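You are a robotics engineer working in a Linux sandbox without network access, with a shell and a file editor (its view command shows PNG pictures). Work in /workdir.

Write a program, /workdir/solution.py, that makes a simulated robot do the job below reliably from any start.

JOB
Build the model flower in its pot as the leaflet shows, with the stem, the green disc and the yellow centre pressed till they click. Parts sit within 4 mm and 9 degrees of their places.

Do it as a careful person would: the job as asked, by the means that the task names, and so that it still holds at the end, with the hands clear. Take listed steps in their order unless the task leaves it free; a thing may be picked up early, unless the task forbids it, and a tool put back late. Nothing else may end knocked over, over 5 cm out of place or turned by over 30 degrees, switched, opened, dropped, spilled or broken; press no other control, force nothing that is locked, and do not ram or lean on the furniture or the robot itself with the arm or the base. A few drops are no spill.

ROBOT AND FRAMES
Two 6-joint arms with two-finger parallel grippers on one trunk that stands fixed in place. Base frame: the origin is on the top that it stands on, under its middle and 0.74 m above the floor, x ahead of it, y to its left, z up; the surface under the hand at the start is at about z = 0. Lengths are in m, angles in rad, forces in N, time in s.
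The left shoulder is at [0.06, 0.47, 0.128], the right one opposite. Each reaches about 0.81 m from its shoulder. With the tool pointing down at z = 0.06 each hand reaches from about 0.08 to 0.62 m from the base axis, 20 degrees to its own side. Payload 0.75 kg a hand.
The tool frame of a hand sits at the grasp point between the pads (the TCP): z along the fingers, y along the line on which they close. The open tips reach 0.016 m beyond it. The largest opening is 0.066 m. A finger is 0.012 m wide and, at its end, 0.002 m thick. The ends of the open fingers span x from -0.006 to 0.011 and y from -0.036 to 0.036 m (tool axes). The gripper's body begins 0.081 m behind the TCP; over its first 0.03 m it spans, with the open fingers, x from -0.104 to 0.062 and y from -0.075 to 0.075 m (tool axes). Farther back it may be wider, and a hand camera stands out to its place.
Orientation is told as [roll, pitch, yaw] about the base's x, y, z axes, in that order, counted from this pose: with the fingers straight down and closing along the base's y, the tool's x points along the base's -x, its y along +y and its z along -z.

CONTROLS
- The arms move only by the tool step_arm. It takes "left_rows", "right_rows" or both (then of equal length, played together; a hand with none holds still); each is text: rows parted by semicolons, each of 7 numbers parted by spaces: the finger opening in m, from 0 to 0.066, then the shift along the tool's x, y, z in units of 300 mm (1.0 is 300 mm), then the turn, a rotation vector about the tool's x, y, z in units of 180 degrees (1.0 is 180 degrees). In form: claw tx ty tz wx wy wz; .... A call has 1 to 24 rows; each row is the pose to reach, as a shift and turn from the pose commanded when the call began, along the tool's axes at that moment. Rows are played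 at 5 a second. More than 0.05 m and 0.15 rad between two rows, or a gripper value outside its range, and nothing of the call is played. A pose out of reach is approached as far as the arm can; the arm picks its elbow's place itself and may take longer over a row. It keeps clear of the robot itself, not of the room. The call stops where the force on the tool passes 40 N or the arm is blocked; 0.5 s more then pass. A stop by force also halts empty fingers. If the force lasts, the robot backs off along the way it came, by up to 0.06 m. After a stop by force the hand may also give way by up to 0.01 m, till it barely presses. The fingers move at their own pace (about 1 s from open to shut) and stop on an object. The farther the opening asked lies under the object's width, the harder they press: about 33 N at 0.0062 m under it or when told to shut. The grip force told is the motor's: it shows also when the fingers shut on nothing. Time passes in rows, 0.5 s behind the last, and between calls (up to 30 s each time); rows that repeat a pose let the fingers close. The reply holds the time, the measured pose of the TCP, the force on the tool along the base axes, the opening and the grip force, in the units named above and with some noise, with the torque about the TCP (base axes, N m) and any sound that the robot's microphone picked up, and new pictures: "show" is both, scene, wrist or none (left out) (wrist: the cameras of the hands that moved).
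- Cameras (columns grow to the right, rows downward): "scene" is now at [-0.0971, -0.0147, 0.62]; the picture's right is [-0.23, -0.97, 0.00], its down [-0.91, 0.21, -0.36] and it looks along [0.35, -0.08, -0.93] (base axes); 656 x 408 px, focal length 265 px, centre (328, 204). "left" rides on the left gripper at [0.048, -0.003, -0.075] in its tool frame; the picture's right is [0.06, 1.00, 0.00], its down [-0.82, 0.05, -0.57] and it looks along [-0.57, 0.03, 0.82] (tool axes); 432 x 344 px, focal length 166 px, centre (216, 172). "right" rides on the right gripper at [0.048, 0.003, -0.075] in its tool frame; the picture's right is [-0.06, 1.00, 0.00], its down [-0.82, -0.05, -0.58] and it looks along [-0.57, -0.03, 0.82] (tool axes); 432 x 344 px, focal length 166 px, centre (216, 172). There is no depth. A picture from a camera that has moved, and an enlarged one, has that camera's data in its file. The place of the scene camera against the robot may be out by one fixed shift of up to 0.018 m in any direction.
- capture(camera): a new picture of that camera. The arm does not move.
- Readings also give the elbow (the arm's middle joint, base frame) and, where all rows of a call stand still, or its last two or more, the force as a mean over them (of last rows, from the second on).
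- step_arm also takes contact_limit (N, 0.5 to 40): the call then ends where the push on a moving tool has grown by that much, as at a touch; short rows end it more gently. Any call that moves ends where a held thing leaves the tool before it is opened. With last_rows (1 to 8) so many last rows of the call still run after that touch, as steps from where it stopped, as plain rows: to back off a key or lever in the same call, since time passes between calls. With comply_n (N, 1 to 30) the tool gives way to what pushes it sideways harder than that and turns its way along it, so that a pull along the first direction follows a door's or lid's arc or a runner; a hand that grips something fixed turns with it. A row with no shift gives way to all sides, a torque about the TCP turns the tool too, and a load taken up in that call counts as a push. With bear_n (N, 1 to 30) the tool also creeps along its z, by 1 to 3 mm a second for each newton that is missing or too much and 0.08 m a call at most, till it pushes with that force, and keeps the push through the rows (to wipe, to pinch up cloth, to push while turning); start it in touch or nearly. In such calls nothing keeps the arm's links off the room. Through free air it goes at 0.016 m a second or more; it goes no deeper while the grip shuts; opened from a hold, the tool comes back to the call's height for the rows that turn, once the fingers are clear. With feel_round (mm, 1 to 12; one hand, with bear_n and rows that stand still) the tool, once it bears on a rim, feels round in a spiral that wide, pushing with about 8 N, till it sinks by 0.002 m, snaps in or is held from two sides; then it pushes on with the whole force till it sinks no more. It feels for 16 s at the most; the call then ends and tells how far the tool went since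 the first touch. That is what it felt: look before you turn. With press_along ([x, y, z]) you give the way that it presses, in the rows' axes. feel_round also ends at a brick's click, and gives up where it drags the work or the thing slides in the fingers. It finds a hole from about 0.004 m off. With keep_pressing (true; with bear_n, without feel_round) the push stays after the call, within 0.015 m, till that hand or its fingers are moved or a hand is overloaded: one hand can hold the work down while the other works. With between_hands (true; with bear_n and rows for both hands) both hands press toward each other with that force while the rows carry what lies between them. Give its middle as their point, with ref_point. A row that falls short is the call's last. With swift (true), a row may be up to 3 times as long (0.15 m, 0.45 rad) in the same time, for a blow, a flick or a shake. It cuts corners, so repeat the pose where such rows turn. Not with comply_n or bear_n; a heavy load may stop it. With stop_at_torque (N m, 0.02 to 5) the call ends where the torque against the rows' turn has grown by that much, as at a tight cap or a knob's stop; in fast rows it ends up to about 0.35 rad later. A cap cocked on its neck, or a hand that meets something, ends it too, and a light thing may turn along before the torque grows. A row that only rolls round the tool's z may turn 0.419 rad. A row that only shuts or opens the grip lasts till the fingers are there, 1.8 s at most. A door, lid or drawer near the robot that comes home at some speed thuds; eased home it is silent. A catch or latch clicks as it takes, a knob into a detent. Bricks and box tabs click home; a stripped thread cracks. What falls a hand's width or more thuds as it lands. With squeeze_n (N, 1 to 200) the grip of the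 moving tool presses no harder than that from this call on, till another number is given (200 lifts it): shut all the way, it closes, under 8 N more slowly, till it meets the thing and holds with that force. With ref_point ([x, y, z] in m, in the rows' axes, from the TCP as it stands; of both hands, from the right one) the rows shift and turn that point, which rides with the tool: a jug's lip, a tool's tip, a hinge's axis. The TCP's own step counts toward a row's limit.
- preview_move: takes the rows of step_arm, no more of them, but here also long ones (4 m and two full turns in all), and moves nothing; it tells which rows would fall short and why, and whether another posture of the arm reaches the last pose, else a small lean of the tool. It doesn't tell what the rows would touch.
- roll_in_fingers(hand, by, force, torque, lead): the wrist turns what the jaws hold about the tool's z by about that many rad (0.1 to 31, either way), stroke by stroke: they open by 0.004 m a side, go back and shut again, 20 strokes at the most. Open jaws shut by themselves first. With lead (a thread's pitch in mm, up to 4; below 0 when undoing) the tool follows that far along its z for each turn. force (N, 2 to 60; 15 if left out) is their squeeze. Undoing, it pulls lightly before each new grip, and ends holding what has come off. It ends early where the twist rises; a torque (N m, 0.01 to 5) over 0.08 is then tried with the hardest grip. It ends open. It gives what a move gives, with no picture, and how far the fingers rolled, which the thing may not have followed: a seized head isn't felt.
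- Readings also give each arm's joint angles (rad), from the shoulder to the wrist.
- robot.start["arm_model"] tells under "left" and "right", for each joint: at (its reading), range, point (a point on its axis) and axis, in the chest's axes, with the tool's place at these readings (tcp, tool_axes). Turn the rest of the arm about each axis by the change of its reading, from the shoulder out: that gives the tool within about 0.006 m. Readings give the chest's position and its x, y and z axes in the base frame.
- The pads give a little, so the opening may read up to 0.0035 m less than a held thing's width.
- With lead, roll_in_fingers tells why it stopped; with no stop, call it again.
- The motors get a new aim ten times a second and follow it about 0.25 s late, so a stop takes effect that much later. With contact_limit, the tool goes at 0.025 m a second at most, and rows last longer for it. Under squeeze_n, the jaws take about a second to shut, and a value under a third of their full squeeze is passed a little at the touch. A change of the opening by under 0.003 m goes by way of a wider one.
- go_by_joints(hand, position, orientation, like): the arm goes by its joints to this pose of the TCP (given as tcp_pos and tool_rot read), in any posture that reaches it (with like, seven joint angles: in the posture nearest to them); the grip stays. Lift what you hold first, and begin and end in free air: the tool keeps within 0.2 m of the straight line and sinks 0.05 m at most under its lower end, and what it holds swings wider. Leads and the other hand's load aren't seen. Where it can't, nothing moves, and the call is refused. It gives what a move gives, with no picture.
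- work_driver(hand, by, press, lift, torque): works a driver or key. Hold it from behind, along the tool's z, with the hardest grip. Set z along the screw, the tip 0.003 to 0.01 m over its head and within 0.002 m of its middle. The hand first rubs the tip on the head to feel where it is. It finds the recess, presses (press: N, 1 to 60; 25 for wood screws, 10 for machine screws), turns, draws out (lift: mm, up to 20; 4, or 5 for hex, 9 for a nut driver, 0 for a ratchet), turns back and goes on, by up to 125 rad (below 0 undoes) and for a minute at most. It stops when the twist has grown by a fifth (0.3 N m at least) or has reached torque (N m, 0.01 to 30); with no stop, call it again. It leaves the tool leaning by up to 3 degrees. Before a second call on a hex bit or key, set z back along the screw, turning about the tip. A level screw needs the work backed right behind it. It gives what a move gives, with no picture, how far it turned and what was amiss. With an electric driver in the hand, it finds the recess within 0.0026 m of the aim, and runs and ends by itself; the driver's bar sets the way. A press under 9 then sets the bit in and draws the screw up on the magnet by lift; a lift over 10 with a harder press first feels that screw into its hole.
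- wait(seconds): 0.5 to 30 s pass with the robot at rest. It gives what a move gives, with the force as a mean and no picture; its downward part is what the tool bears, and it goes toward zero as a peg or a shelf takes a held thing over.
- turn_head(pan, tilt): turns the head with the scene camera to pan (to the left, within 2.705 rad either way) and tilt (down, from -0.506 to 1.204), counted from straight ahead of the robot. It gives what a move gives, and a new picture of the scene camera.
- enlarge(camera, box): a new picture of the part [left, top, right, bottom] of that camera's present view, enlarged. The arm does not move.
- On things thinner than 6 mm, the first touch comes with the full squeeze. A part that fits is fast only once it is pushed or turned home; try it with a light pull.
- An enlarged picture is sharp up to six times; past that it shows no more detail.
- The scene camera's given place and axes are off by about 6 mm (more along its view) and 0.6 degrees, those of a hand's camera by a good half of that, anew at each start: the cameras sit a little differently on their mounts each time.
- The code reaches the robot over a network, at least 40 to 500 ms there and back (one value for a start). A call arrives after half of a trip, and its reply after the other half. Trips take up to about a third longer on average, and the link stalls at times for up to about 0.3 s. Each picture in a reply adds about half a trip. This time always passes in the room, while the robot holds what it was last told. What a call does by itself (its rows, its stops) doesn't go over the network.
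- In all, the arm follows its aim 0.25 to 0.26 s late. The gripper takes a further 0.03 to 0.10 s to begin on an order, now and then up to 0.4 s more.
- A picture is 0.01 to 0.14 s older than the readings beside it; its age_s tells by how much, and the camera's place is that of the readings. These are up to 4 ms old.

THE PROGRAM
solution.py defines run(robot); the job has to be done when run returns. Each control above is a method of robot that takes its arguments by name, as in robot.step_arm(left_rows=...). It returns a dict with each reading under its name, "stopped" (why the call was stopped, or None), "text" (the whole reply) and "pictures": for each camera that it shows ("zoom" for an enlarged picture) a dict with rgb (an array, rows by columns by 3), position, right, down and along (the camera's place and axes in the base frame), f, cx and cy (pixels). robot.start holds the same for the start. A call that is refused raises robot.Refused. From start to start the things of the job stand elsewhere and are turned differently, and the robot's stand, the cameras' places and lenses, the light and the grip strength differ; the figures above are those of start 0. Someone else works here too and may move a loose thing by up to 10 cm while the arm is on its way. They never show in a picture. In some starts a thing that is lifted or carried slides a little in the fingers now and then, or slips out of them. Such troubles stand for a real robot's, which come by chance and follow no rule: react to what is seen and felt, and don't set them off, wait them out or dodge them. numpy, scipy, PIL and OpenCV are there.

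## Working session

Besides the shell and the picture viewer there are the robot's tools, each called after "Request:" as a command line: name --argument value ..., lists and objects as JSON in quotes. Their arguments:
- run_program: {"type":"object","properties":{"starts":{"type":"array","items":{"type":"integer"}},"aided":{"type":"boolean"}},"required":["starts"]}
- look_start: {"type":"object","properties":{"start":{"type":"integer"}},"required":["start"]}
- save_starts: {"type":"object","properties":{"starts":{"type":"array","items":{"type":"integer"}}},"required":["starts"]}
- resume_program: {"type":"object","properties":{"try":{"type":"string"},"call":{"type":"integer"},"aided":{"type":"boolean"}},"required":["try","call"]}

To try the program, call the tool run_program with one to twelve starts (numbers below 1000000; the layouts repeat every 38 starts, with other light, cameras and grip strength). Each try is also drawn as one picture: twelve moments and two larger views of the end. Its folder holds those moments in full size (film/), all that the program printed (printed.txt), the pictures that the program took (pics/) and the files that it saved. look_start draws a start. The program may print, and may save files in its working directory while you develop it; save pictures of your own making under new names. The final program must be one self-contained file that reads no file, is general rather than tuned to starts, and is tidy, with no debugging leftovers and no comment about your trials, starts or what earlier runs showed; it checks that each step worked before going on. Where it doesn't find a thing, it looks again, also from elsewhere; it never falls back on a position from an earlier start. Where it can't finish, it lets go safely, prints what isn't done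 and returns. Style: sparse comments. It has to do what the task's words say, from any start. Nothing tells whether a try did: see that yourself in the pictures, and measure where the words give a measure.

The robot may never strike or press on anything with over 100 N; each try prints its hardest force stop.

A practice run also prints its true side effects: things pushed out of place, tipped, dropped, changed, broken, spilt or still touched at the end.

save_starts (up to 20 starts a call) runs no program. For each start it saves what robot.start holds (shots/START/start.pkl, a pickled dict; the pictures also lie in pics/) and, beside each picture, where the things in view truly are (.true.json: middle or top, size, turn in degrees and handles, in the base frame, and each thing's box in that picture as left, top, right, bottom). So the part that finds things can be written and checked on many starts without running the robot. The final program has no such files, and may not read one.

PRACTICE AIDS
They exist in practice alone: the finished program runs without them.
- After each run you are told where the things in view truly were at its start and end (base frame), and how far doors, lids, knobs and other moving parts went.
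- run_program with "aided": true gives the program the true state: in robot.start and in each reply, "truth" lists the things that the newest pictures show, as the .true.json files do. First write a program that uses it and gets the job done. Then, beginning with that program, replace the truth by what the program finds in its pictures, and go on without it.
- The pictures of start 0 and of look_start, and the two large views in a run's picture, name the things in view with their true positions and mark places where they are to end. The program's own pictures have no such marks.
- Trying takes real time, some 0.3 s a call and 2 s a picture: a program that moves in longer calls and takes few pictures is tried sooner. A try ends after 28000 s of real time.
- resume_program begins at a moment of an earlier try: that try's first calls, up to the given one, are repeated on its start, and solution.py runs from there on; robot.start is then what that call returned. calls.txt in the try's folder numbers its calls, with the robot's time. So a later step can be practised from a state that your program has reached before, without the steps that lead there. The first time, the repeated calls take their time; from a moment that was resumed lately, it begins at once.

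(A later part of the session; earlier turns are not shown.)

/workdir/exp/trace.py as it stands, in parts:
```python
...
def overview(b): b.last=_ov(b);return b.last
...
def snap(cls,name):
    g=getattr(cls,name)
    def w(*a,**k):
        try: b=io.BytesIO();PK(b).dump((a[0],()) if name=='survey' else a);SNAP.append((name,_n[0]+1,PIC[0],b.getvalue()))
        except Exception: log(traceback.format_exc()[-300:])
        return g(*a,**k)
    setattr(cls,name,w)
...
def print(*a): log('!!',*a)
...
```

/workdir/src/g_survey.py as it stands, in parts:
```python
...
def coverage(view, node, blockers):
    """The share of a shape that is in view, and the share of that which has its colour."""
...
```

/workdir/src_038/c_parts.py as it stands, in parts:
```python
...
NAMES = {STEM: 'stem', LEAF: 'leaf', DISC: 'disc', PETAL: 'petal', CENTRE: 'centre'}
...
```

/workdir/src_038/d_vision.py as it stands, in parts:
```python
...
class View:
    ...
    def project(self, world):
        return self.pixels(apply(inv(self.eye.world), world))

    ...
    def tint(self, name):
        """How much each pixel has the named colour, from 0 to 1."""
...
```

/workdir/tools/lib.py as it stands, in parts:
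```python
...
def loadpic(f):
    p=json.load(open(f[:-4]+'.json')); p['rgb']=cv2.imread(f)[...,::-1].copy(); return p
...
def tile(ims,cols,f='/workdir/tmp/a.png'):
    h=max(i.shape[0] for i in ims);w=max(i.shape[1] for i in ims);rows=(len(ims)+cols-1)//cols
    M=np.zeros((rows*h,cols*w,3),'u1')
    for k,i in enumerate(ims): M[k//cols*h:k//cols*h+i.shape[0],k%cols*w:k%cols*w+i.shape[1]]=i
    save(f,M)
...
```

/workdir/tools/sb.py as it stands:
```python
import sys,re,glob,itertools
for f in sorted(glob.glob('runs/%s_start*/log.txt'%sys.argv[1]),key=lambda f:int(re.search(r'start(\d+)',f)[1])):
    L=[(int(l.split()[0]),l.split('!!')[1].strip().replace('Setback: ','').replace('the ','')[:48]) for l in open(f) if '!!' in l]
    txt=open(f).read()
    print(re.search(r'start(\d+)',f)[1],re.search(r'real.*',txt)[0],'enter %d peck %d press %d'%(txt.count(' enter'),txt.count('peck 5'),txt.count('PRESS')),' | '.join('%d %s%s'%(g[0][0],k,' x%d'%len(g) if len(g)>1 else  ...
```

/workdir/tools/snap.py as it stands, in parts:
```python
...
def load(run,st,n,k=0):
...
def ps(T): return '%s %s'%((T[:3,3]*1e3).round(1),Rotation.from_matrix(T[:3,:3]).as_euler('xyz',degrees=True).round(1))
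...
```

Request:
run_program --starts '[2093,2032,3007,3010,3011,3012,3015,3017,3032,3034]' --aided true

```text
start 2093: the program ran to its end; ended at 1000 s after 777 calls; force stops 0; side effects: none; picture: runs/039_start2093/film.png
truly, at the start (base frame, m): weighted flower pot middle [0.312, -0.021, 0.033], turned -173.0 degrees; model petal middle [0.356, 0.226, 0.016], turned 78.0 degrees; model petal middle [0.45, 0.316, 0.003], turned 168.0 degrees; model petal middle [0.3, 0.087, 0.011], turned -59.0 degrees; model petal middle [0.178, 0.152, 0.003], turned 117.0 degrees; model petal middle [0.257, -0.116, 0.003], turned -161.0 degrees; model petal middle [0.081, -0.211, 0.003], turned 57.0 degrees; model petal middle [0.38, -0.235, 0.01], turned -103.0 degrees; model petal middle [0.474, -0.364, 0.006], turned 44.0 degrees; model leaf middle [0.273, 0.311, 0.008], turned -108.0 degrees; model leaf middle [0.389, -0.332, 0.011], turned -29.0 degrees; model stem middle [0.39, 0.115, 0.075], turned -90.0 degrees; slotted blossom disc middle [0.434, -0.063, 0.019], turned -126.0 degrees; yellow flower centre middle [0.433, 0.219, 0.017], turned 94.0 degrees; blossom parts board middle [0.33, -0.295, 0.012], turned -90.0 degrees; stem parts board middle [0.33, 0.175, 0.012], turned -90.0 degrees
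truly, at the end (base frame, m): weighted flower pot middle [0.312, -0.02, 0.033], turned -173.0 degrees; model petal middle [0.261, -0.026, 0.2], turned -174.0 degrees; model petal middle [0.352, -0.053, 0.2], turned -39.0 degrees; model petal middle [0.318, -0.072, 0.2], turned -84.0 degrees; model petal middle [0.272, 0.012, 0.2], turned 141.0 degrees; model petal middle [0.28, -0.061, 0.2], turned -129.0 degrees; model petal middle [0.345, 0.02, 0.2], turned 52.0 degrees; model petal middle [0.307, 0.031, 0.2], turned 97.0 degrees; model petal middle [0.363, -0.014, 0.2], turned 6.0 degrees; model leaf middle [0.374, -0.013, 0.091], turned 7.0 degrees; model leaf middle [0.25, -0.028, 0.091], turned -173.0 degrees; model stem middle [0.312, -0.02, 0.117], turned -86.0 degrees; slotted blossom disc middle [0.312, -0.02, 0.19], turned -84.0 degrees; yellow flower centre middle [0.312, -0.02, 0.211], turned 39.0 degrees; blossom parts board middle [0.331, -0.295, 0.012], turned -90.0 degrees
  998 !! The flower is built.

start 2032: the program ran to its end; ended at 1466 s after 911 calls; force stops 0; side effects: none; picture: runs/039_start2032/film.png
truly, at the start (base frame, m): weighted flower pot middle [0.357, -0.084, 0.033], turned -120.0 degrees; model petal middle [0.13, 0.022, 0.003], turned 155.0 degrees; model petal middle [0.118, 0.343, 0.003], turned -155.0 degrees; model petal middle [0.39, 0.047, 0.008], turned 54.0 degrees; model petal middle [0.353, 0.236, 0.009], turned -168.0 degrees; model petal middle [0.123, -0.168, 0.008], turned -23.0 degrees; model petal middle [0.374, -0.358, 0.011], turned -1.0 degrees; model petal middle [0.116, -0.326, 0.007], turned -177.0 degrees; model petal middle [0.315, -0.446, 0.003], turned -170.0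 degrees; model leaf middle [0.21, 0.027, 0.009], turned 128.0 degrees; model leaf middle [0.333, -0.242, 0.011], turned -179.0 degrees; model stem middle [0.34, 0.115, 0.075], turned -90.0 degrees; slotted blossom disc middle [0.208, -0.457, 0.019], turned 16.0 degrees; yellow flower centre middle [0.232, 0.124, 0.017], turned -33.0 degrees; blossom parts board middle [0.28, -0.295, 0.012], turned -90.0 degrees; stem parts board middle [0.28, 0.175, 0.012], turned -90.0 degrees
truly, at the end (base frame, m): weighted flower pot middle [0.356, -0.084, 0.033], turned -120.0 degrees; model petal middle [0.406, -0.07, 0.2], turned 15.0 degrees; model petal middle [0.312, -0.058, 0.2], turned 150.0 degrees; model petal middle [0.33, -0.128, 0.2], turned -120.0 degrees; model petal middle [0.401, -0.109, 0.2], turned -30.0 degrees; model petal middle [0.369, -0.134, 0.2], turned -75.0 degrees; model petal middle [0.382, -0.039, 0.2], turned 60.0 degrees; model petal middle [0.343, -0.034, 0.2], turned 105.0 degrees; model petal middle [0.306, -0.097, 0.2], turned -165.0 degrees; model leaf middle [0.388, -0.03, 0.091], turned 60.0 degrees; model leaf middle [0.325, -0.138, 0.091], turned -120.0 degrees; model stem middle [0.356, -0.084, 0.117], turned 150.0 degrees; slotted blossom disc middle [0.356, -0.084, 0.19], turned 60.0 degrees; yellow flower centre middle [0.356, -0.084, 0.211], turned -34.0 degrees; blossom parts board middle [0.28, -0.295, 0.012], turned -90.0 degrees; stem parts board middle [0.28, 0.175, 0.012], turned -90.0 degrees
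 1463 !! The flower is built.

start 3007: the program ran to its end; ended at 1318 s after 827 calls; force stops 0; side effects: none; picture: runs/039_start3007/film.png
truly, at the start (base frame, m): weighted flower pot middle [0.31, 0.04, 0.033], turned -93.0 degrees; model petal middle [0.226, 0.34, 0.014], turned 156.0 degrees; model petal middle [0.156, 0.19, 0.003], turned -28.0 degrees; model petal middle [0.334, 0.244, 0.009], turned -79.0 degrees; model petal middle [0.358, 0.143, 0.006], turned -78.0 degrees; model petal middle [0.317, -0.331, 0.003], turned -31.0 degrees; model petal middle [0.54, -0.307, 0.003], turned 101.0 degrees; model petal middle [0.213, -0.125, 0.013], turned -163.0 degrees; model petal middle [0.241, -0.047, 0.003], turned -170.0 degrees; model leaf middle [0.507, 0.23, 0.014], turned 58.0 degrees; model leaf middle [0.447, -0.009, 0.005], turned 91.0 degrees; model stem middle [0.385, 0.21, 0.075], turned -85.0 degrees; slotted blossom disc middle [0.427, -0.129, 0.025], turned 38.0 degrees; yellow flower centre middle [0.249, 0.458, 0.011], turned 142.0 degrees; blossom parts board middle [0.33, -0.195, 0.012], turned -90.0 degrees; stem parts board middle [0.32, 0.264, 0.012], turned -85.0 degrees
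truly, at the end (base frame, m): weighted flower pot middle [0.309, 0.04, 0.033], turned -93.0 degrees; model petal middle [0.258, 0.044, 0.2], turned 177.0 degrees; model petal middle [0.306, -0.011, 0.2], turned -93.0 degrees; model petal middle [0.343, 0.002, 0.2], turned -48.0 degrees; model petal middle [0.361, 0.037, 0.2], turned -3.0 degrees; model petal middle [0.271, 0.006, 0.2], turned -138.0 degrees; model petal middle [0.348, 0.074, 0.2], turned 42.0 degrees; model petal middle [0.312, 0.092, 0.2], turned 87.0 degrees; model petal middle [0.275, 0.079, 0.2], turned 132.0 degrees; model leaf middle [0.306, -0.022, 0.091], turned -93.0 degrees; model leaf middle [0.313, 0.103, 0.091], turned 87.0 degrees; model stem middle [0.309, 0.04, 0.117], turned 89.0 degrees; slotted blossom disc middle [0.309, 0.04, 0.19], turned 87.0 degrees; yellow flower centre middle [0.309, 0.04, 0.211], turned 45.0 degrees; stem parts board middle [0.32, 0.264, 0.012], turned -85.0 degrees; blossom parts board middle [0.33, -0.195, 0.012], turned -90.0 degrees
 1315 !! The flower is built.

start 3010: the program ran to its end; ended at 1110 s after 791 calls; force stops 0; side effects: none; picture: runs/039_start3010/film.png
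truly, at the start (base frame, m): weighted flower pot middle [0.393, 0.054, 0.033], turned 165.0 degrees; model petal middle [0.296, 0.303, 0.016], turned -171.0 degrees; model petal middle [0.399, 0.292, 0.009], turned -88.0 degrees; model petal middle [0.324, 0.154, 0.007], turned -152.0 degrees; model petal middle [0.272, 0.042, 0.003], turned 90.0 degrees; model petal middle [0.083, -0.121, 0.003], turned -49.0 degrees; model petal middle [0.176, -0.344, 0.003], turned 54.0 degrees; model petal middle [0.312, -0.206, 0.016], turned 155.0 degrees; model petal middle [0.236, -0.041, 0.003], turned -58.0 degrees; model leaf middle [0.447, 0.391, 0.008], turned 20.0 degrees; model leaf middle [0.405, -0.338, 0.008], turned 42.0 degrees; model stem middle [0.39, 0.215, 0.075], turned -90.0 degrees; slotted blossom disc middle [0.402, -0.126, 0.025], turned 42.0 degrees; yellow flower centre middle [0.338, 0.463, 0.011], turned 152.0 degrees; stem parts board middle [0.33, 0.275, 0.012], turned -90.0 degrees; blossom parts board middle [0.345, -0.22, 0.012], turned -88.0 degrees
truly, at the end (base frame, m): weighted flower pot middle [0.393, 0.053, 0.033], turned 165.0 degrees; model petal middle [0.405, 0.104, 0.2], turned 76.0 degrees; model petal middle [0.366, 0.098, 0.2], turned 121.0 degrees; model petal middle [0.381, 0.003, 0.2], turned -104.0 degrees; model petal middle [0.443, 0.041, 0.2], turned -14.0 degrees; model petal middle [0.349, 0.026, 0.2], turned -149.0 degrees; model petal middle [0.437, 0.08, 0.2], turned 31.0 degrees; model petal middle [0.343, 0.066, 0.2], turned 166.0 degrees; model petal middle [0.419, 0.009, 0.2], turned -59.0 degrees; model leaf middle [0.453, 0.038, 0.091], turned -15.0 degrees; model leaf middle [0.332, 0.069, 0.091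], turned 165.0 degrees; model stem middle [0.393, 0.053, 0.117], turned 75.0 degrees; slotted blossom disc middle [0.393, 0.053, 0.19], turned 76.0 degrees; yellow flower centre middle [0.393, 0.053, 0.211], turned -106.0 degrees; stem parts board middle [0.33, 0.278, 0.012], turned -90.0 degrees; blossom parts board middle [0.345, -0.22, 0.012], turned -88.0 degrees
 1108 !! The flower is built.

start 3011: the program ran to its end; ended at 1845 s after 1274 calls; force stops 0; side effects: none; picture: runs/039_start3011/film.png
truly, at the start (base frame, m): weighted flower pot middle [0.347, 0.011, 0.033], turned 136.0 degrees; model petal middle [0.118, 0.051, 0.003], turned -49.0 degrees; model petal middle [0.189, 0.002, 0.003], turned -98.0 degrees; model petal middle [0.004, 0.165, 0.003], turned 18.0 degrees; model petal middle [0.222, 0.174, 0.016], turned 85.0 degrees; model petal middle [0.266, -0.244, 0.009], turned -140.0 degrees; model petal middle [0.301, -0.114, 0.006], turned 75.0 degrees; model petal middle [0.475, -0.376, 0.003], turned -123.0 degrees; model petal middle [0.134, -0.29, 0.003], turned -94.0 degrees; model leaf middle [0.189, 0.297, 0.022], turned 172.0 degrees; model leaf middle [0.294, -0.366, 0.008], turned -29.0 degrees; model stem middle [0.344, 0.16, 0.075], turned -89.0 degrees; slotted blossom disc middle [0.435, -0.274, 0.019], turned -167.0 degrees; yellow flower centre middle [0.332, 0.417, 0.011], turned 126.0 degrees; stem parts board middle [0.283, 0.219, 0.012], turned -89.0 degrees; blossom parts board middle [0.28, -0.245, 0.012], turned -90.0 degrees
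truly, at the end (base frame, m): weighted flower pot middle [0.347, 0.011, 0.033], turned 136.0 degrees; model petal middle [0.384, -0.025, 0.2], turned -45.0 degrees; model petal middle [0.347, -0.041, 0.2], turned -90.0 degrees; model petal middle [0.31, 0.047, 0.2], turned 135.0 degrees; model petal middle [0.295, 0.011, 0.2], turned -179.0 degrees; model petal middle [0.399, 0.011, 0.2], turned 0.0 degrees; model petal middle [0.383, 0.047, 0.2], turned 45.0 degrees; model petal middle [0.311, -0.026, 0.2], turned -135.0 degrees; model petal middle [0.347, 0.062, 0.2], turned 90.0 degrees; model leaf middle [0.302, 0.054, 0.091], turned 136.0 degrees; model leaf middle [0.392, -0.033, 0.091], turned -44.0 degrees; model stem middle [0.347, 0.011, 0.117], turned 47.0 degrees; slotted blossom disc middle [0.347, 0.011, 0.19], turned -135.0 degrees; yellow flower centre middle [0.332, 0.417, 0.011], turned 126.0 degrees; blossom parts board middle [0.281, -0.241, 0.012], turned -90.0 degrees; stem parts board middle [0.283, 0.219, 0.012], turned -89.0 degrees
 1844 !! Not done: petal, centre.

start 3012: the program ran to its end; ended at 1393 s after 959 calls; force stops 0; side effects: none; picture: runs/039_start3012/film.png
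truly, at the start (base frame, m): weighted flower pot middle [0.405, 0.035, 0.033], turned -142.0 degrees; model petal middle [0.314, 0.193, 0.009], turned 163.0 degrees; model petal middle [0.21, 0.466, 0.003], turned 140.0 degrees; model petal middle [0.445, 0.15, 0.008], turned 38.0 degrees; model petal middle [0.285, 0.032, 0.003], turned 71.0 degrees; model petal middle [0.404, -0.072, 0.007], turned 151.0 degrees; model petal middle [0.245, -0.391, 0.003], turned -23.0 degrees; model petal middle [0.262, -0.199, 0.015], turned -64.0 degrees; model petal middle [0.387, -0.247, 0.009], turned -4.0 degrees; model leaf middle [0.369, 0.448, 0.005], turned -7.0 degrees; model leaf middle [0.167, -0.286, 0.005], turned 90.0 degrees; model stem middle [0.39, 0.215, 0.075], turned -90.0 degrees; slotted blossom disc middle [0.434, -0.173, 0.025], turned 70.0 degrees; yellow flower centre middle [0.105, 0.283, 0.011], turned 107.0 degrees; blossom parts board middle [0.33, -0.195, 0.012], turned -90.0 degrees; stem parts board middle [0.33, 0.275, 0.012], turned -90.0 degrees
truly, at the end (base frame, m): weighted flower pot middle [0.406, 0.036, 0.033], turned -144.0 degrees; model petal middle [0.435, -0.006, 0.2], turned -55.0 degrees; model petal middle [0.456, 0.027, 0.2], turned -10.0 degrees; model petal middle [0.355, 0.046, 0.2], turned 170.0 degrees; model petal middle [0.448, 0.066, 0.2], turned 35.0 degrees; model petal middle [0.376, 0.079, 0.2], turned 125.0 degrees; model petal middle [0.397, -0.015, 0.2], turned -100.0 degrees; model petal middle [0.414, 0.087, 0.2], turned 80.0 degrees; model petal middle [0.363, 0.006, 0.2], turned -145.0 degrees; model leaf middle [0.355, -0.001, 0.091], turned -144.0 degrees; model leaf middle [0.456, 0.073, 0.091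], turned 36.0 degrees; model stem middle [0.406, 0.036, 0.117], turned -144.0 degrees; slotted blossom disc middle [0.406, 0.036, 0.19], turned 125.0 degrees; yellow flower centre middle [0.406, 0.036, 0.211], turned 21.0 degrees; stem parts board middle [0.33, 0.275, 0.012], turned -90.0 degrees; blossom parts board middle [0.33, -0.195, 0.012], turned -90.0 degrees
 1391 !! The flower is built.

start 3015: the program ran to its end; ended at 1196 s after 877 calls; force stops 0; side effects: none; picture: runs/039_start3015/film.png
truly, at the start (base frame, m): weighted flower pot middle [0.293, 0.059, 0.033], turned 12.0 degrees; model petal middle [0.456, 0.226, 0.009], turned 41.0 degrees; model petal middle [0.455, 0.014, 0.003], turned -162.0 degrees; model petal middle [0.261, 0.328, 0.015], turned -72.0 degrees; model petal middle [0.367, 0.456, 0.003], turned 134.0 degrees; model petal middle [0.165, -0.288, 0.006], turned -145.0 degrees; model petal middle [0.305, -0.089, 0.01], turned 94.0 degrees; model petal middle [0.295, -0.211, 0.009], turned 125.0 degrees; model petal middle [0.381, -0.254, 0.009], turned 13.0 degrees; model leaf middle [0.447, 0.329, 0.008], turned 150.0 degrees; model leaf middle [0.338, -0.324, 0.005], turned -1.0 degrees; model stem middle [0.39, 0.215, 0.075], turned -90.0 degrees; slotted blossom disc middle [0.403, -0.155, 0.025], turned 137.0 degrees; yellow flower centre middle [0.254, 0.47, 0.011], turned -69.0 degrees; blossom parts board middle [0.312, -0.183, 0.012], turned -90.0 degrees; stem parts board middle [0.33, 0.275, 0.012], turned -90.0 degrees
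truly, at the end (base frame, m): weighted flower pot middle [0.294, 0.059, 0.033], turned 11.0 degrees; model petal middle [0.304, 0.008, 0.2], turned -79.0 degrees; model petal middle [0.243, 0.049, 0.2], turned -169.0 degrees; model petal middle [0.337, 0.03, 0.2], turned -34.0 degrees; model petal middle [0.251, 0.088, 0.2], turned 146.0 degrees; model petal middle [0.345, 0.069, 0.2], turned 11.0 degrees; model petal middle [0.284, 0.109, 0.2], turned 101.0 degrees; model petal middle [0.265, 0.016, 0.2], turned -124.0 degrees; model petal middle [0.323, 0.102, 0.2], turned 56.0 degrees; model leaf middle [0.233, 0.047, 0.091], turned -169.0 degrees; model leaf middle [0.355, 0.071, 0.091], turned 11.0 degrees; model stem middle [0.294, 0.059, 0.117], turned -79.0 degrees; slotted blossom disc middle [0.294, 0.059, 0.19], turned -79.0 degrees; yellow flower centre middle [0.294, 0.059, 0.211], turned -118.0 degrees; stem parts board middle [0.34, 0.271, 0.012], turned -93.0 degrees; blossom parts board middle [0.312, -0.183, 0.012], turned -90.0 degrees
 1194 !! The flower is built.

start 3017: the program ran to its end; ended at 1148 s after 913 calls; force stops 0; side effects: none; picture: runs/039_start3017/film.png
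truly, at the start (base frame, m): weighted flower pot middle [0.297, -0.075, 0.033], turned 176.0 degrees; model petal middle [0.065, 0.115, 0.003], turned 37.0 degrees; model petal middle [0.507, 0.271, 0.003], turned -64.0 degrees; model petal middle [0.34, 0.251, 0.016], turned -74.0 degrees; model petal middle [0.443, -0.008, 0.003], turned 123.0 degrees; model petal middle [0.391, -0.319, 0.009], turned -165.0 degrees; model petal middle [0.302, -0.244, 0.009], turned -38.0 degrees; model petal middle [0.296, -0.319, 0.009], turned -18.0 degrees; model petal middle [0.392, -0.405, 0.011], turned -176.0 degrees; model leaf middle [0.288, 0.06, 0.008], turned -90.0 degrees; model leaf middle [0.322, -0.453, 0.005], turned -14.0 degrees; model stem middle [0.39, 0.115, 0.075], turned -90.0 degrees; slotted blossom disc middle [0.423, -0.214, 0.025], turned -5.0 degrees; yellow flower centre middle [0.413, -0.096, 0.011], turned 52.0 degrees; blossom parts board middle [0.33, -0.295, 0.012], turned -90.0 degrees; stem parts board middle [0.33, 0.175, 0.012], turned -90.0 degrees
truly, at the end (base frame, m): weighted flower pot middle [0.297, -0.075, 0.033], turned 175.0 degrees; model petal middle [0.264, -0.035, 0.2], turned 130.0 degrees; model petal middle [0.33, -0.115, 0.2], turned -50.0 degrees; model petal middle [0.246, -0.07, 0.2], turned 175.0 degrees; model petal middle [0.349, -0.079, 0.2], turned -5.0 degrees; model petal middle [0.302, -0.023, 0.2], turned 85.0 degrees; model petal middle [0.337, -0.042, 0.2], turned 40.0 degrees; model petal middle [0.293, -0.126, 0.2], turned -95.0 degrees; model petal middle [0.257, -0.108, 0.2], turned -140.0 degrees; model leaf middle [0.235, -0.07, 0.091], turned 175.0 degrees; model leaf middle [0.36, -0.08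, 0.091], turned -5.0 degrees; model stem middle [0.297, -0.075, 0.117], turned -5.0 degrees; slotted blossom disc middle [0.297, -0.075, 0.19], turned -5.0 degrees; yellow flower centre middle [0.297, -0.075, 0.211], turned 103.0 degrees; blossom parts board middle [0.33, -0.295, 0.012], turned -90.0 degrees; stem parts board middle [0.33, 0.175, 0.012], turned -90.0 degrees
truly, parts that move: light switch rocker turns from -7 (shut) to 7 (open) degrees: 7 at the start, 7 to 7 on the way, 7 at the end
 1146 !! The flower is built.

start 3032: the program ran to its end; ended at 1081 s after 895 calls; force stops 0; side effects: none; picture: runs/039_start3032/film.png
truly, at the start (base frame, m): weighted flower pot middle [0.248, 0.014, 0.033], turned -42.0 degrees; model petal middle [0.287, 0.237, 0.009], turned 86.0 degrees; model petal middle [0.371, -0.046, 0.003], turned 12.0 degrees; model petal middle [0.253, 0.426, 0.003], turned -87.0 degrees; model petal middle [0.391, 0.041, 0.003], turned 173.0 degrees; model petal middle [0.358, -0.373, 0.008], turned -149.0 degrees; model petal middle [0.212, -0.164, 0.016], turned -28.0 degrees; model petal middle [0.258, -0.293, 0.009], turned -76.0 degrees; model petal middle [0.283, -0.103, 0.008], turned -87.0 degrees; model leaf middle [0.018, 0.177, 0.005], turned 146.0 degrees; model leaf middle [0.062, -0.257, 0.005], turned 107.0 degrees; model stem middle [0.34, 0.165, 0.075], turned -90.0 degrees; slotted blossom disc middle [0.348, -0.22, 0.025], turned 12.0 degrees; yellow flower centre middle [0.454, 0.273, 0.011], turned 175.0 degrees; model flower leaflet middle [0.555, -0.016, 0.133], turned -88.0 degrees; stem parts board middle [0.28, 0.225, 0.012], turned -90.0 degrees
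truly, at the end (base frame, m): weighted flower pot middle [0.248, 0.014, 0.033], turned -42.0 degrees; model petal middle [0.25, -0.038, 0.2], turned -88.0 degrees; model petal middle [0.196, 0.011, 0.2], turned -178.0 degrees; model petal middle [0.286, -0.021, 0.2], turned -42.0 degrees; model petal middle [0.209, 0.049, 0.2], turned 137.0 degrees; model petal middle [0.246, 0.066, 0.2], turned 92.0 degrees; model petal middle [0.299, 0.016, 0.2], turned 2.0 degrees; model petal middle [0.282, 0.052, 0.2], turned 47.0 degrees; model petal middle [0.213, -0.024, 0.2], turned -133.0 degrees; model leaf middle [0.201, 0.056, 0.091], turned 138.0 degrees; model leaf middle [0.294, -0.028, 0.091], turned -42.0 degrees; model stem middle [0.248, 0.014, 0.117], turned 46.0 degrees; slotted blossom disc middle [0.248, 0.014, 0.19], turned 47.0 degrees; yellow flower centre middle [0.248, 0.014, 0.211], turned 103.0 degrees; blossom parts board middle [0.28, -0.245, 0.012], turned -90.0 degrees; stem parts board middle [0.28, 0.225, 0.012], turned -90.0 degrees
 1080 !! The flower is built.

start 3034: the program ran to its end; ended at 1077 s after 758 calls; force stops 0; side effects: none; picture: runs/039_start3034/film.png
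truly, at the start (base frame, m): weighted flower pot middle [0.27, -0.102, 0.033], turned -1.0 degrees; model petal middle [0.18, 0.21, 0.003], turned -84.0 degrees; model petal middle [0.33, 0.369, 0.003], turned 70.0 degrees; model petal middle [0.532, 0.311, 0.003], turned -93.0 degrees; model petal middle [0.269, 0.054, 0.006], turned 170.0 degrees; model petal middle [0.445, -0.005, 0.003], turned -43.0 degrees; model petal middle [0.324, -0.507, 0.003], turned 133.0 degrees; model petal middle [0.298, -0.193, 0.009], turned -172.0 degrees; model petal middle [0.459, -0.406, 0.008], turned 6.0 degrees; model leaf middle [0.107, 0.144, 0.005], turned 104.0 degrees; model leaf middle [0.387, -0.338, 0.011], turned -23.0 degrees; model stem middle [0.39, 0.115, 0.075], turned -90.0 degrees; slotted blossom disc middle [0.076, -0.123, 0.019], turned 180.0 degrees; yellow flower centre middle [0.235, 0.357, 0.011], turned -48.0 degrees; blossom parts board middle [0.33, -0.295, 0.012], turned -90.0 degrees; stem parts board middle [0.33, 0.175, 0.012], turned -90.0 degrees
truly, at the end (base frame, m): weighted flower pot middle [0.269, -0.102, 0.033], turned -1.0 degrees; model petal middle [0.268, -0.154, 0.2], turned -91.0 degrees; model petal middle [0.233, -0.065, 0.2], turned 134.0 degrees; model petal middle [0.271, -0.05, 0.2], turned 89.0 degrees; model petal middle [0.321, -0.103, 0.2], turned -1.0 degrees; model petal middle [0.305, -0.14, 0.2], turned -46.0 degrees; model petal middle [0.232, -0.137, 0.2], turned -136.0 degrees; model petal middle [0.218, -0.101, 0.2], turned 179.0 degrees; model petal middle [0.306, -0.066, 0.2], turned 44.0 degrees; model leaf middle [0.207, -0.101, 0.091], turned 179.0 degrees; model leaf middle [0.332, -0.103, 0.091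], turned -1.0 degrees; model stem middle [0.269, -0.102, 0.117], turned 0.0 degrees; slotted blossom disc middle [0.269, -0.102, 0.19], turned 179.0 degrees; yellow flower centre middle [0.269, -0.102, 0.211], turned 40.0 degrees; blossom parts board middle [0.33, -0.295, 0.012], turned -90.0 degrees; stem parts board middle [0.33, 0.175, 0.012], turned -90.0 degrees
 1075 !! The flower is built.
```

```bash
cd /workdir; python3 tools/sb.py 039; python3 tools/lg.py 039 3011 1000 2000 | cut -c1-330 | tail -32
```

```text
2032 real 1600 cpu 115 enter 13 peck 16 press 1 280 right hand cannot get at leaf. | 419 disc is not where it was. | 703 right arm stopped in row 8 (right hand): held th | 1463 The flower is built.
2093 real 1115 cpu 93 enter 13 peck 13 press 0 998 The flower is built.
3007 real 1416 cpu 99 enter 13 peck 13 press 2 1315 The flower is built.
3010 real 1277 cpu 96 enter 13 peck 13 press 0 1108 The flower is built.
3011 real 2001 cpu 156 enter 12 peck 12 press 1 845 right arm stopped in row 9 (right hand): held th | 1132 cannot find a petal. | 1141 petal is not where it was. | 1246 cannot find a petal. | 1283 petal is not where it was. | 1365 cannot find a petal. x2 | 1480 petal is not where it was. x2 | 1600 cannot find a petal. x4 | 1844 Not done: petal, centre.
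3012 real 1541 cpu 109 enter 13 peck 15 press 4 1391 The flower is built.
3015 real 1345 cpu 114 enter 13 peck 13 press 0 127 left hand cannot get at leaf. x3 | 1194 The flower is built.
3017 real 1307 cpu 108 enter 14 peck 14 press 1 72 cannot see stem over its place. | 1146 The flower is built.
3032 real 1306 cpu 100 enter 13 peck 17 press 1 1080 The flower is built.
3034 real 1169 cpu 94 enter 13 peck 13 press 0 1075 The flower is built.
pe2(0.4,0.7,6.2) w#168(0.4,0.8,6.2) sits#169(1.3,0.6,5.0;-4,12,-0)T 
1018 #170 b12 l1 pot(348,11;135) SECURE petal sits#171(1.7,0.7,5.3;-3,13,-0)T PRESS petal aim#172(-29.2,1.6,-17.2).88/0.84 pu5(-0.4,-0.4,-4.3) 
1050 #173 b11 l1 pot(348,11;135) SEARCH petal !! cannot find a petal. 
1132 #174 b11 l2 pot(348,11;135) pin#175 petal(441,12,86;4,28,171).19 !! the petal is not where it was. 
1148 #176 b11 l1 pot(348,11;135) SEARCH petal !! cannot find a petal. 
1246 #177 b11 l1 pot(348,11;135) SEARCH petal pin#178 petal(94,-764,18;44,19,141).00 !! the petal is not where it was. 
1287 #179 b11 l1 pot(348,11;135) SEARCH petal !! cannot find a petal. 
1365 #180 b11 l1 pot(348,11;135) SEARCH petal !! cannot find a petal. 
1446 #181 b11 l1 pot(348,11;135) SEARCH petal pin#182 petal(87,-769,15;44,15,133).00 !! the petal is not where it was. 
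1485 #183 b11 l2 pot(348,11;135) pin#184 petal(443,4,72;176,-8,161).18 !! the petal is not where it was. 
1502 #185 b11 l1 pot(348,11;135) SEARCH petal !! cannot find a petal. 
1600 #186 b11 l1 pot(348,11;135) SEARCH petal !! cannot find a petal. 
1684 #187 b11 l1 pot(348,11;135) SEARCH petal !! cannot find a petal. 
1767 #188 b11 l1 pot(348,11;135) SEARCH petal !! cannot find a petal. !! Not done: petal, centre. real 2001 cpu 156
```

```bash
cd /workdir; cat > tmp/u5.py <<'E'
exec(open('/workdir/tools/snap.py').read())
name,a=load('039',3011,173);b=a[0]
view=b.overview()
rows=[]
for p in b.built:
    print(NAMES[p.shape],ps(p.world),np.round(coverage(view,p,b.blockers+b.limbs),2))
print(view.cast)
r=b.robot
ims=[view.rgb]+[np.float32(loadpic(r.F[r.i+k])['rgb']) for k in range(6)]
print([os.path.basename(f) for f in r.F[r.i:r.i+7]])
u,v=view.project(b.built[-1].parent.middle).astype(int)
crop=lambda im:cv2.resize(im[v-50:v+52,u-82:u+82],None,fx=4,fy=4,interpolation=cv2.INTER_NEAREST)
A=[crop(view.rgb),crop(np.dstack([view.tint('pink')*255]*3)),ims[3],ims[4]]
tile([np.uint8(x) for x in A],2)
E
python3 tmp/u5.py; sed -n 1,135p src/d_vision.py
```

```text
stem [348.2  10.5  63.2] [ 0.2 -0.1 45.1] [0.17 0.99]
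leaf [327.7  29.9  65.1] [  0.1   2.1 139.7] [0.85 0.99]
leaf [367.3  -9.1  65.7] [ -0.6   3.8 -44.8] [0.42 0.96]
disc [348.5  10.3 197.9] [ -0.1   0.2 -44.6] [0.29 0.72]
petal [363.8  25.4 199. ] [ 2.2  6.4 45.7] [0.79 0.45]
petal [363.8  -4.7 198.8] [  0.3   6.7 -44.7] [0.78 0.48]
petal [333.3  -4.9 198.7] [  -0.2    6.4 -134.9] [0.78 0.27]
petal [332.8  25.2 199.2] [ -3.7   6.8 135.3] [0.8  0.46]
petal [370.3  10.2 199.1] [1.  6.8 0.1] [0.82 0.13]
petal [348.3  31.9 198.9] [ 0.2  6.6 90.4] [0.78 0.4 ]
petal [348.7 -11.2 198.9] [ -1.    6.7 -90. ] [0.78 0.27]
petal [326.2   9.2 202.9] [  -3.4   12.6 -179.7] [0.9  0.37]
(np.float32(6.0584396e-05), np.float32(-0.0012518764))
['868_zoom.png', '869_zoom.png', '870_zoom.png', '871_zoom.png', '872_zoom.png', '873_zoom.png', '874_zoom.png']


# ---------------------------------------------------------------- pictures

def ramp(x, lo, hi):
    return np.clip((x - lo) / (hi - lo), 0, 1)


def grown(mask, pixels):
    return cv2.dilate(mask, cv2.getStructuringElement(cv2.MORPH_ELLIPSE, (2 * int(pixels) + 1,) * 2))


def camera_pose(picture):
    u, _, vt = np.linalg.svd(np.c_[picture['right'], picture['down'], picture['along']])
    return pose(u @ vt, picture['position'])


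class Node:
    """A pose relative to a parent, with a shape if it can be seen."""

    def __init__(self, T=None, parent=None, shape=None):
        self.T = np.eye(4) if T is None else T.copy()
        self.parent, self.shape = parent, shape

    @property
    def world(self):
        return self.T.copy() if self.parent is None else self.parent.world @ self.T

    @property
    def middle(self):
        return apply(self.world, self.shape.middle)

    def put(self, world):
        self.T = world.copy() if self.parent is None else inv(self.parent.world) @ world

    def attach(self, parent):
        world, self.parent = self.world, parent
        self.put(world)

    def follows(self, node):
        return self is node or (self.parent is not None and self.parent.follows(node))


def hues(rgb):
    """Each pixel's red and blue against its green, and its red and green levels."""
    r, g, b = cv2.split(cv2.GaussianBlur(rgb, (0, 0), 0.7))
    return np.log((r + 6) / (g + 6)), np.log((b + 6) / (g + 6)), r, g


def colour_cast(rgb):
    """How much redder and bluer a camera shows the green table than it is."""
    red, blue, _, g = hues(rgb)
    table = (np.abs(red + blue + 0.25) < 0.1) & (np.abs(red - blue - 0.15) < 0.35) & (g > 50)
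    return (np.median(red[table]) + 0.045, np.median(blue[table]) + 0.187) if table.mean() > 0.03 else (0, 0)


class View:
    """A picture and the node of the camera that took it; like is an earlier view from the same camera."""

    def __init__(self, picture, eye, like=None):
        self.eye = eye
        self.rgb = np.asarray(picture['rgb'], np.float32)
        self.h, self.w = self.rgb.shape[:2]
        self.f, self.c = picture['f'], np.array([picture['cx'], picture['cy']]) - 0.5
        self.cast, self.white_things = (like.cast, like.white_things) if like else (colour_cast(self.rgb), [])
        self.maps = {}

    def pixels(self, P):
        return self.f * P[..., :2] / np.maximum(P[..., 2:], 1e-3) + self.c

    def project(self, world):
        return self.pixels(apply(inv(self.eye.world), world))

    def seen(self, node):
        return inv(self.eye.world) @ node.world

    def scale(self, node):
        return self.f / max(apply(self.seen(node), node.shape.middle)[2], 0.03)

    def on_plane(self, uv, z):
        C = self.eye.world
        uv = (np.asarray(uv, float) - self.c) / self.f
        ray = np.concatenate([uv, np.ones_like(uv[..., :1])], -1) @ C[:3, :3].T
        return C[:3, 3] + ray * (z - C[2, 3]) / np.minimum(ray[..., 2:], -1e-3)

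    def inside(self, uv, margin=0):
        return np.all((uv >= margin) & (uv <= np.array([self.w, self.h]) - 1 - margin), axis=-1)

    def sample(self, image, uv):
        uv = uv.astype(np.float32)
        return cv2.remap(image, uv[..., 0], uv[..., 1], cv2.INTER_LINEAR, borderMode=cv2.BORDER_REPLICATE)

    def shrunk(self, k):
        rgb = cv2.resize(self.rgb[:self.h // k * k, :self.w // k * k], None, fx=1 / k, fy=1 / k,
                         interpolation=cv2.INTER_AREA)
        cx, cy = (self.c + 0.5) / k
        return View({'rgb': rgb, 'f': self.f / k, 'cx': cx, 'cy': cy}, self.eye, self)

    def overhead(self):
        """The table as this camera would see it when looking straight down."""
        x, y = GRID
        rgb = self.sample(self.rgb, self.project(np.stack([x, y, 0 * x], -1)))
        p = self.eye.world[:3, 3]
        return View({'rgb': rgb, 'f': p[2] / CELL, 'cx': (WIDE - p[1]) / CELL + 0.5, 'cy': (FAR - p[0]) / CELL + 0.5},
                    Node(pose(-np.c_[EY, EX, EZ], p)), self)

    def tint(self, name):
        """How much each pixel has the named colour, from 0 to 1."""
        if name not in self.maps:
            red, blue, r, g = hues(self.rgb)
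            unclipped = ramp(g, 252, 232)
            red, blue = red - unclipped * self.cast[0], blue - unclipped * self.cast[1]
            self.maps[name] = TINTS[name](red, blue, np.maximum(r, g)).astype(np.float32)
            if name == 'pink':
                self.maps[name] = np.maximum(self.maps[name], self.glare())
        return self.maps[name]

    def glare(self):
        """Petals that a lamp burns out: small white patches over the table with no more green than pink around."""
        white, eye = self.tint('white'), self.eye.world[:3, 3]
        _, labels, stats, middles = cv2.connectedComponentsWithStats(grown(np.uint8(white > 0.3), 2))
        P = self.on_plane(np.nan_to_num(middles), 0)
        petal = stats[:, cv2.CC_STAT_AREA] * (max(eye[2] - 0.26, 0.08) / self.f) ** 2 < 2600 * MM ** 2
        petal &= (NEAR < P[:, 0]) & (P[:, 0] < 0.58) & (np.abs(P[:, 1]) < WIDE)
        petal &= ~hidden(eye, P, self.white_things, 0.01)
        petal &= np.bincount(labels.ravel(), (self.tint('pink') - self.tint('green')).ravel()) >= 0
        return grown(white * petal[labels], 1)

    def hollows(self, size):
        """How much darker each pixel is than its surroundings, from 0 to 1."""
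        size = 4 * int(size / 4) + 5
        if size not in self.maps:
            grey = cv2.GaussianBlur(self.rgb[..., :2].mean(2), (0, 0), 0.7)
            around = cv2.morphologyEx(grey, cv2.MORPH_CLOSE, np.ones((size, size), np.uint8))
            self.maps[size] = ramp((grey + 2) / (around + 2), 0.84, 0.6).astype(np.float32)
```

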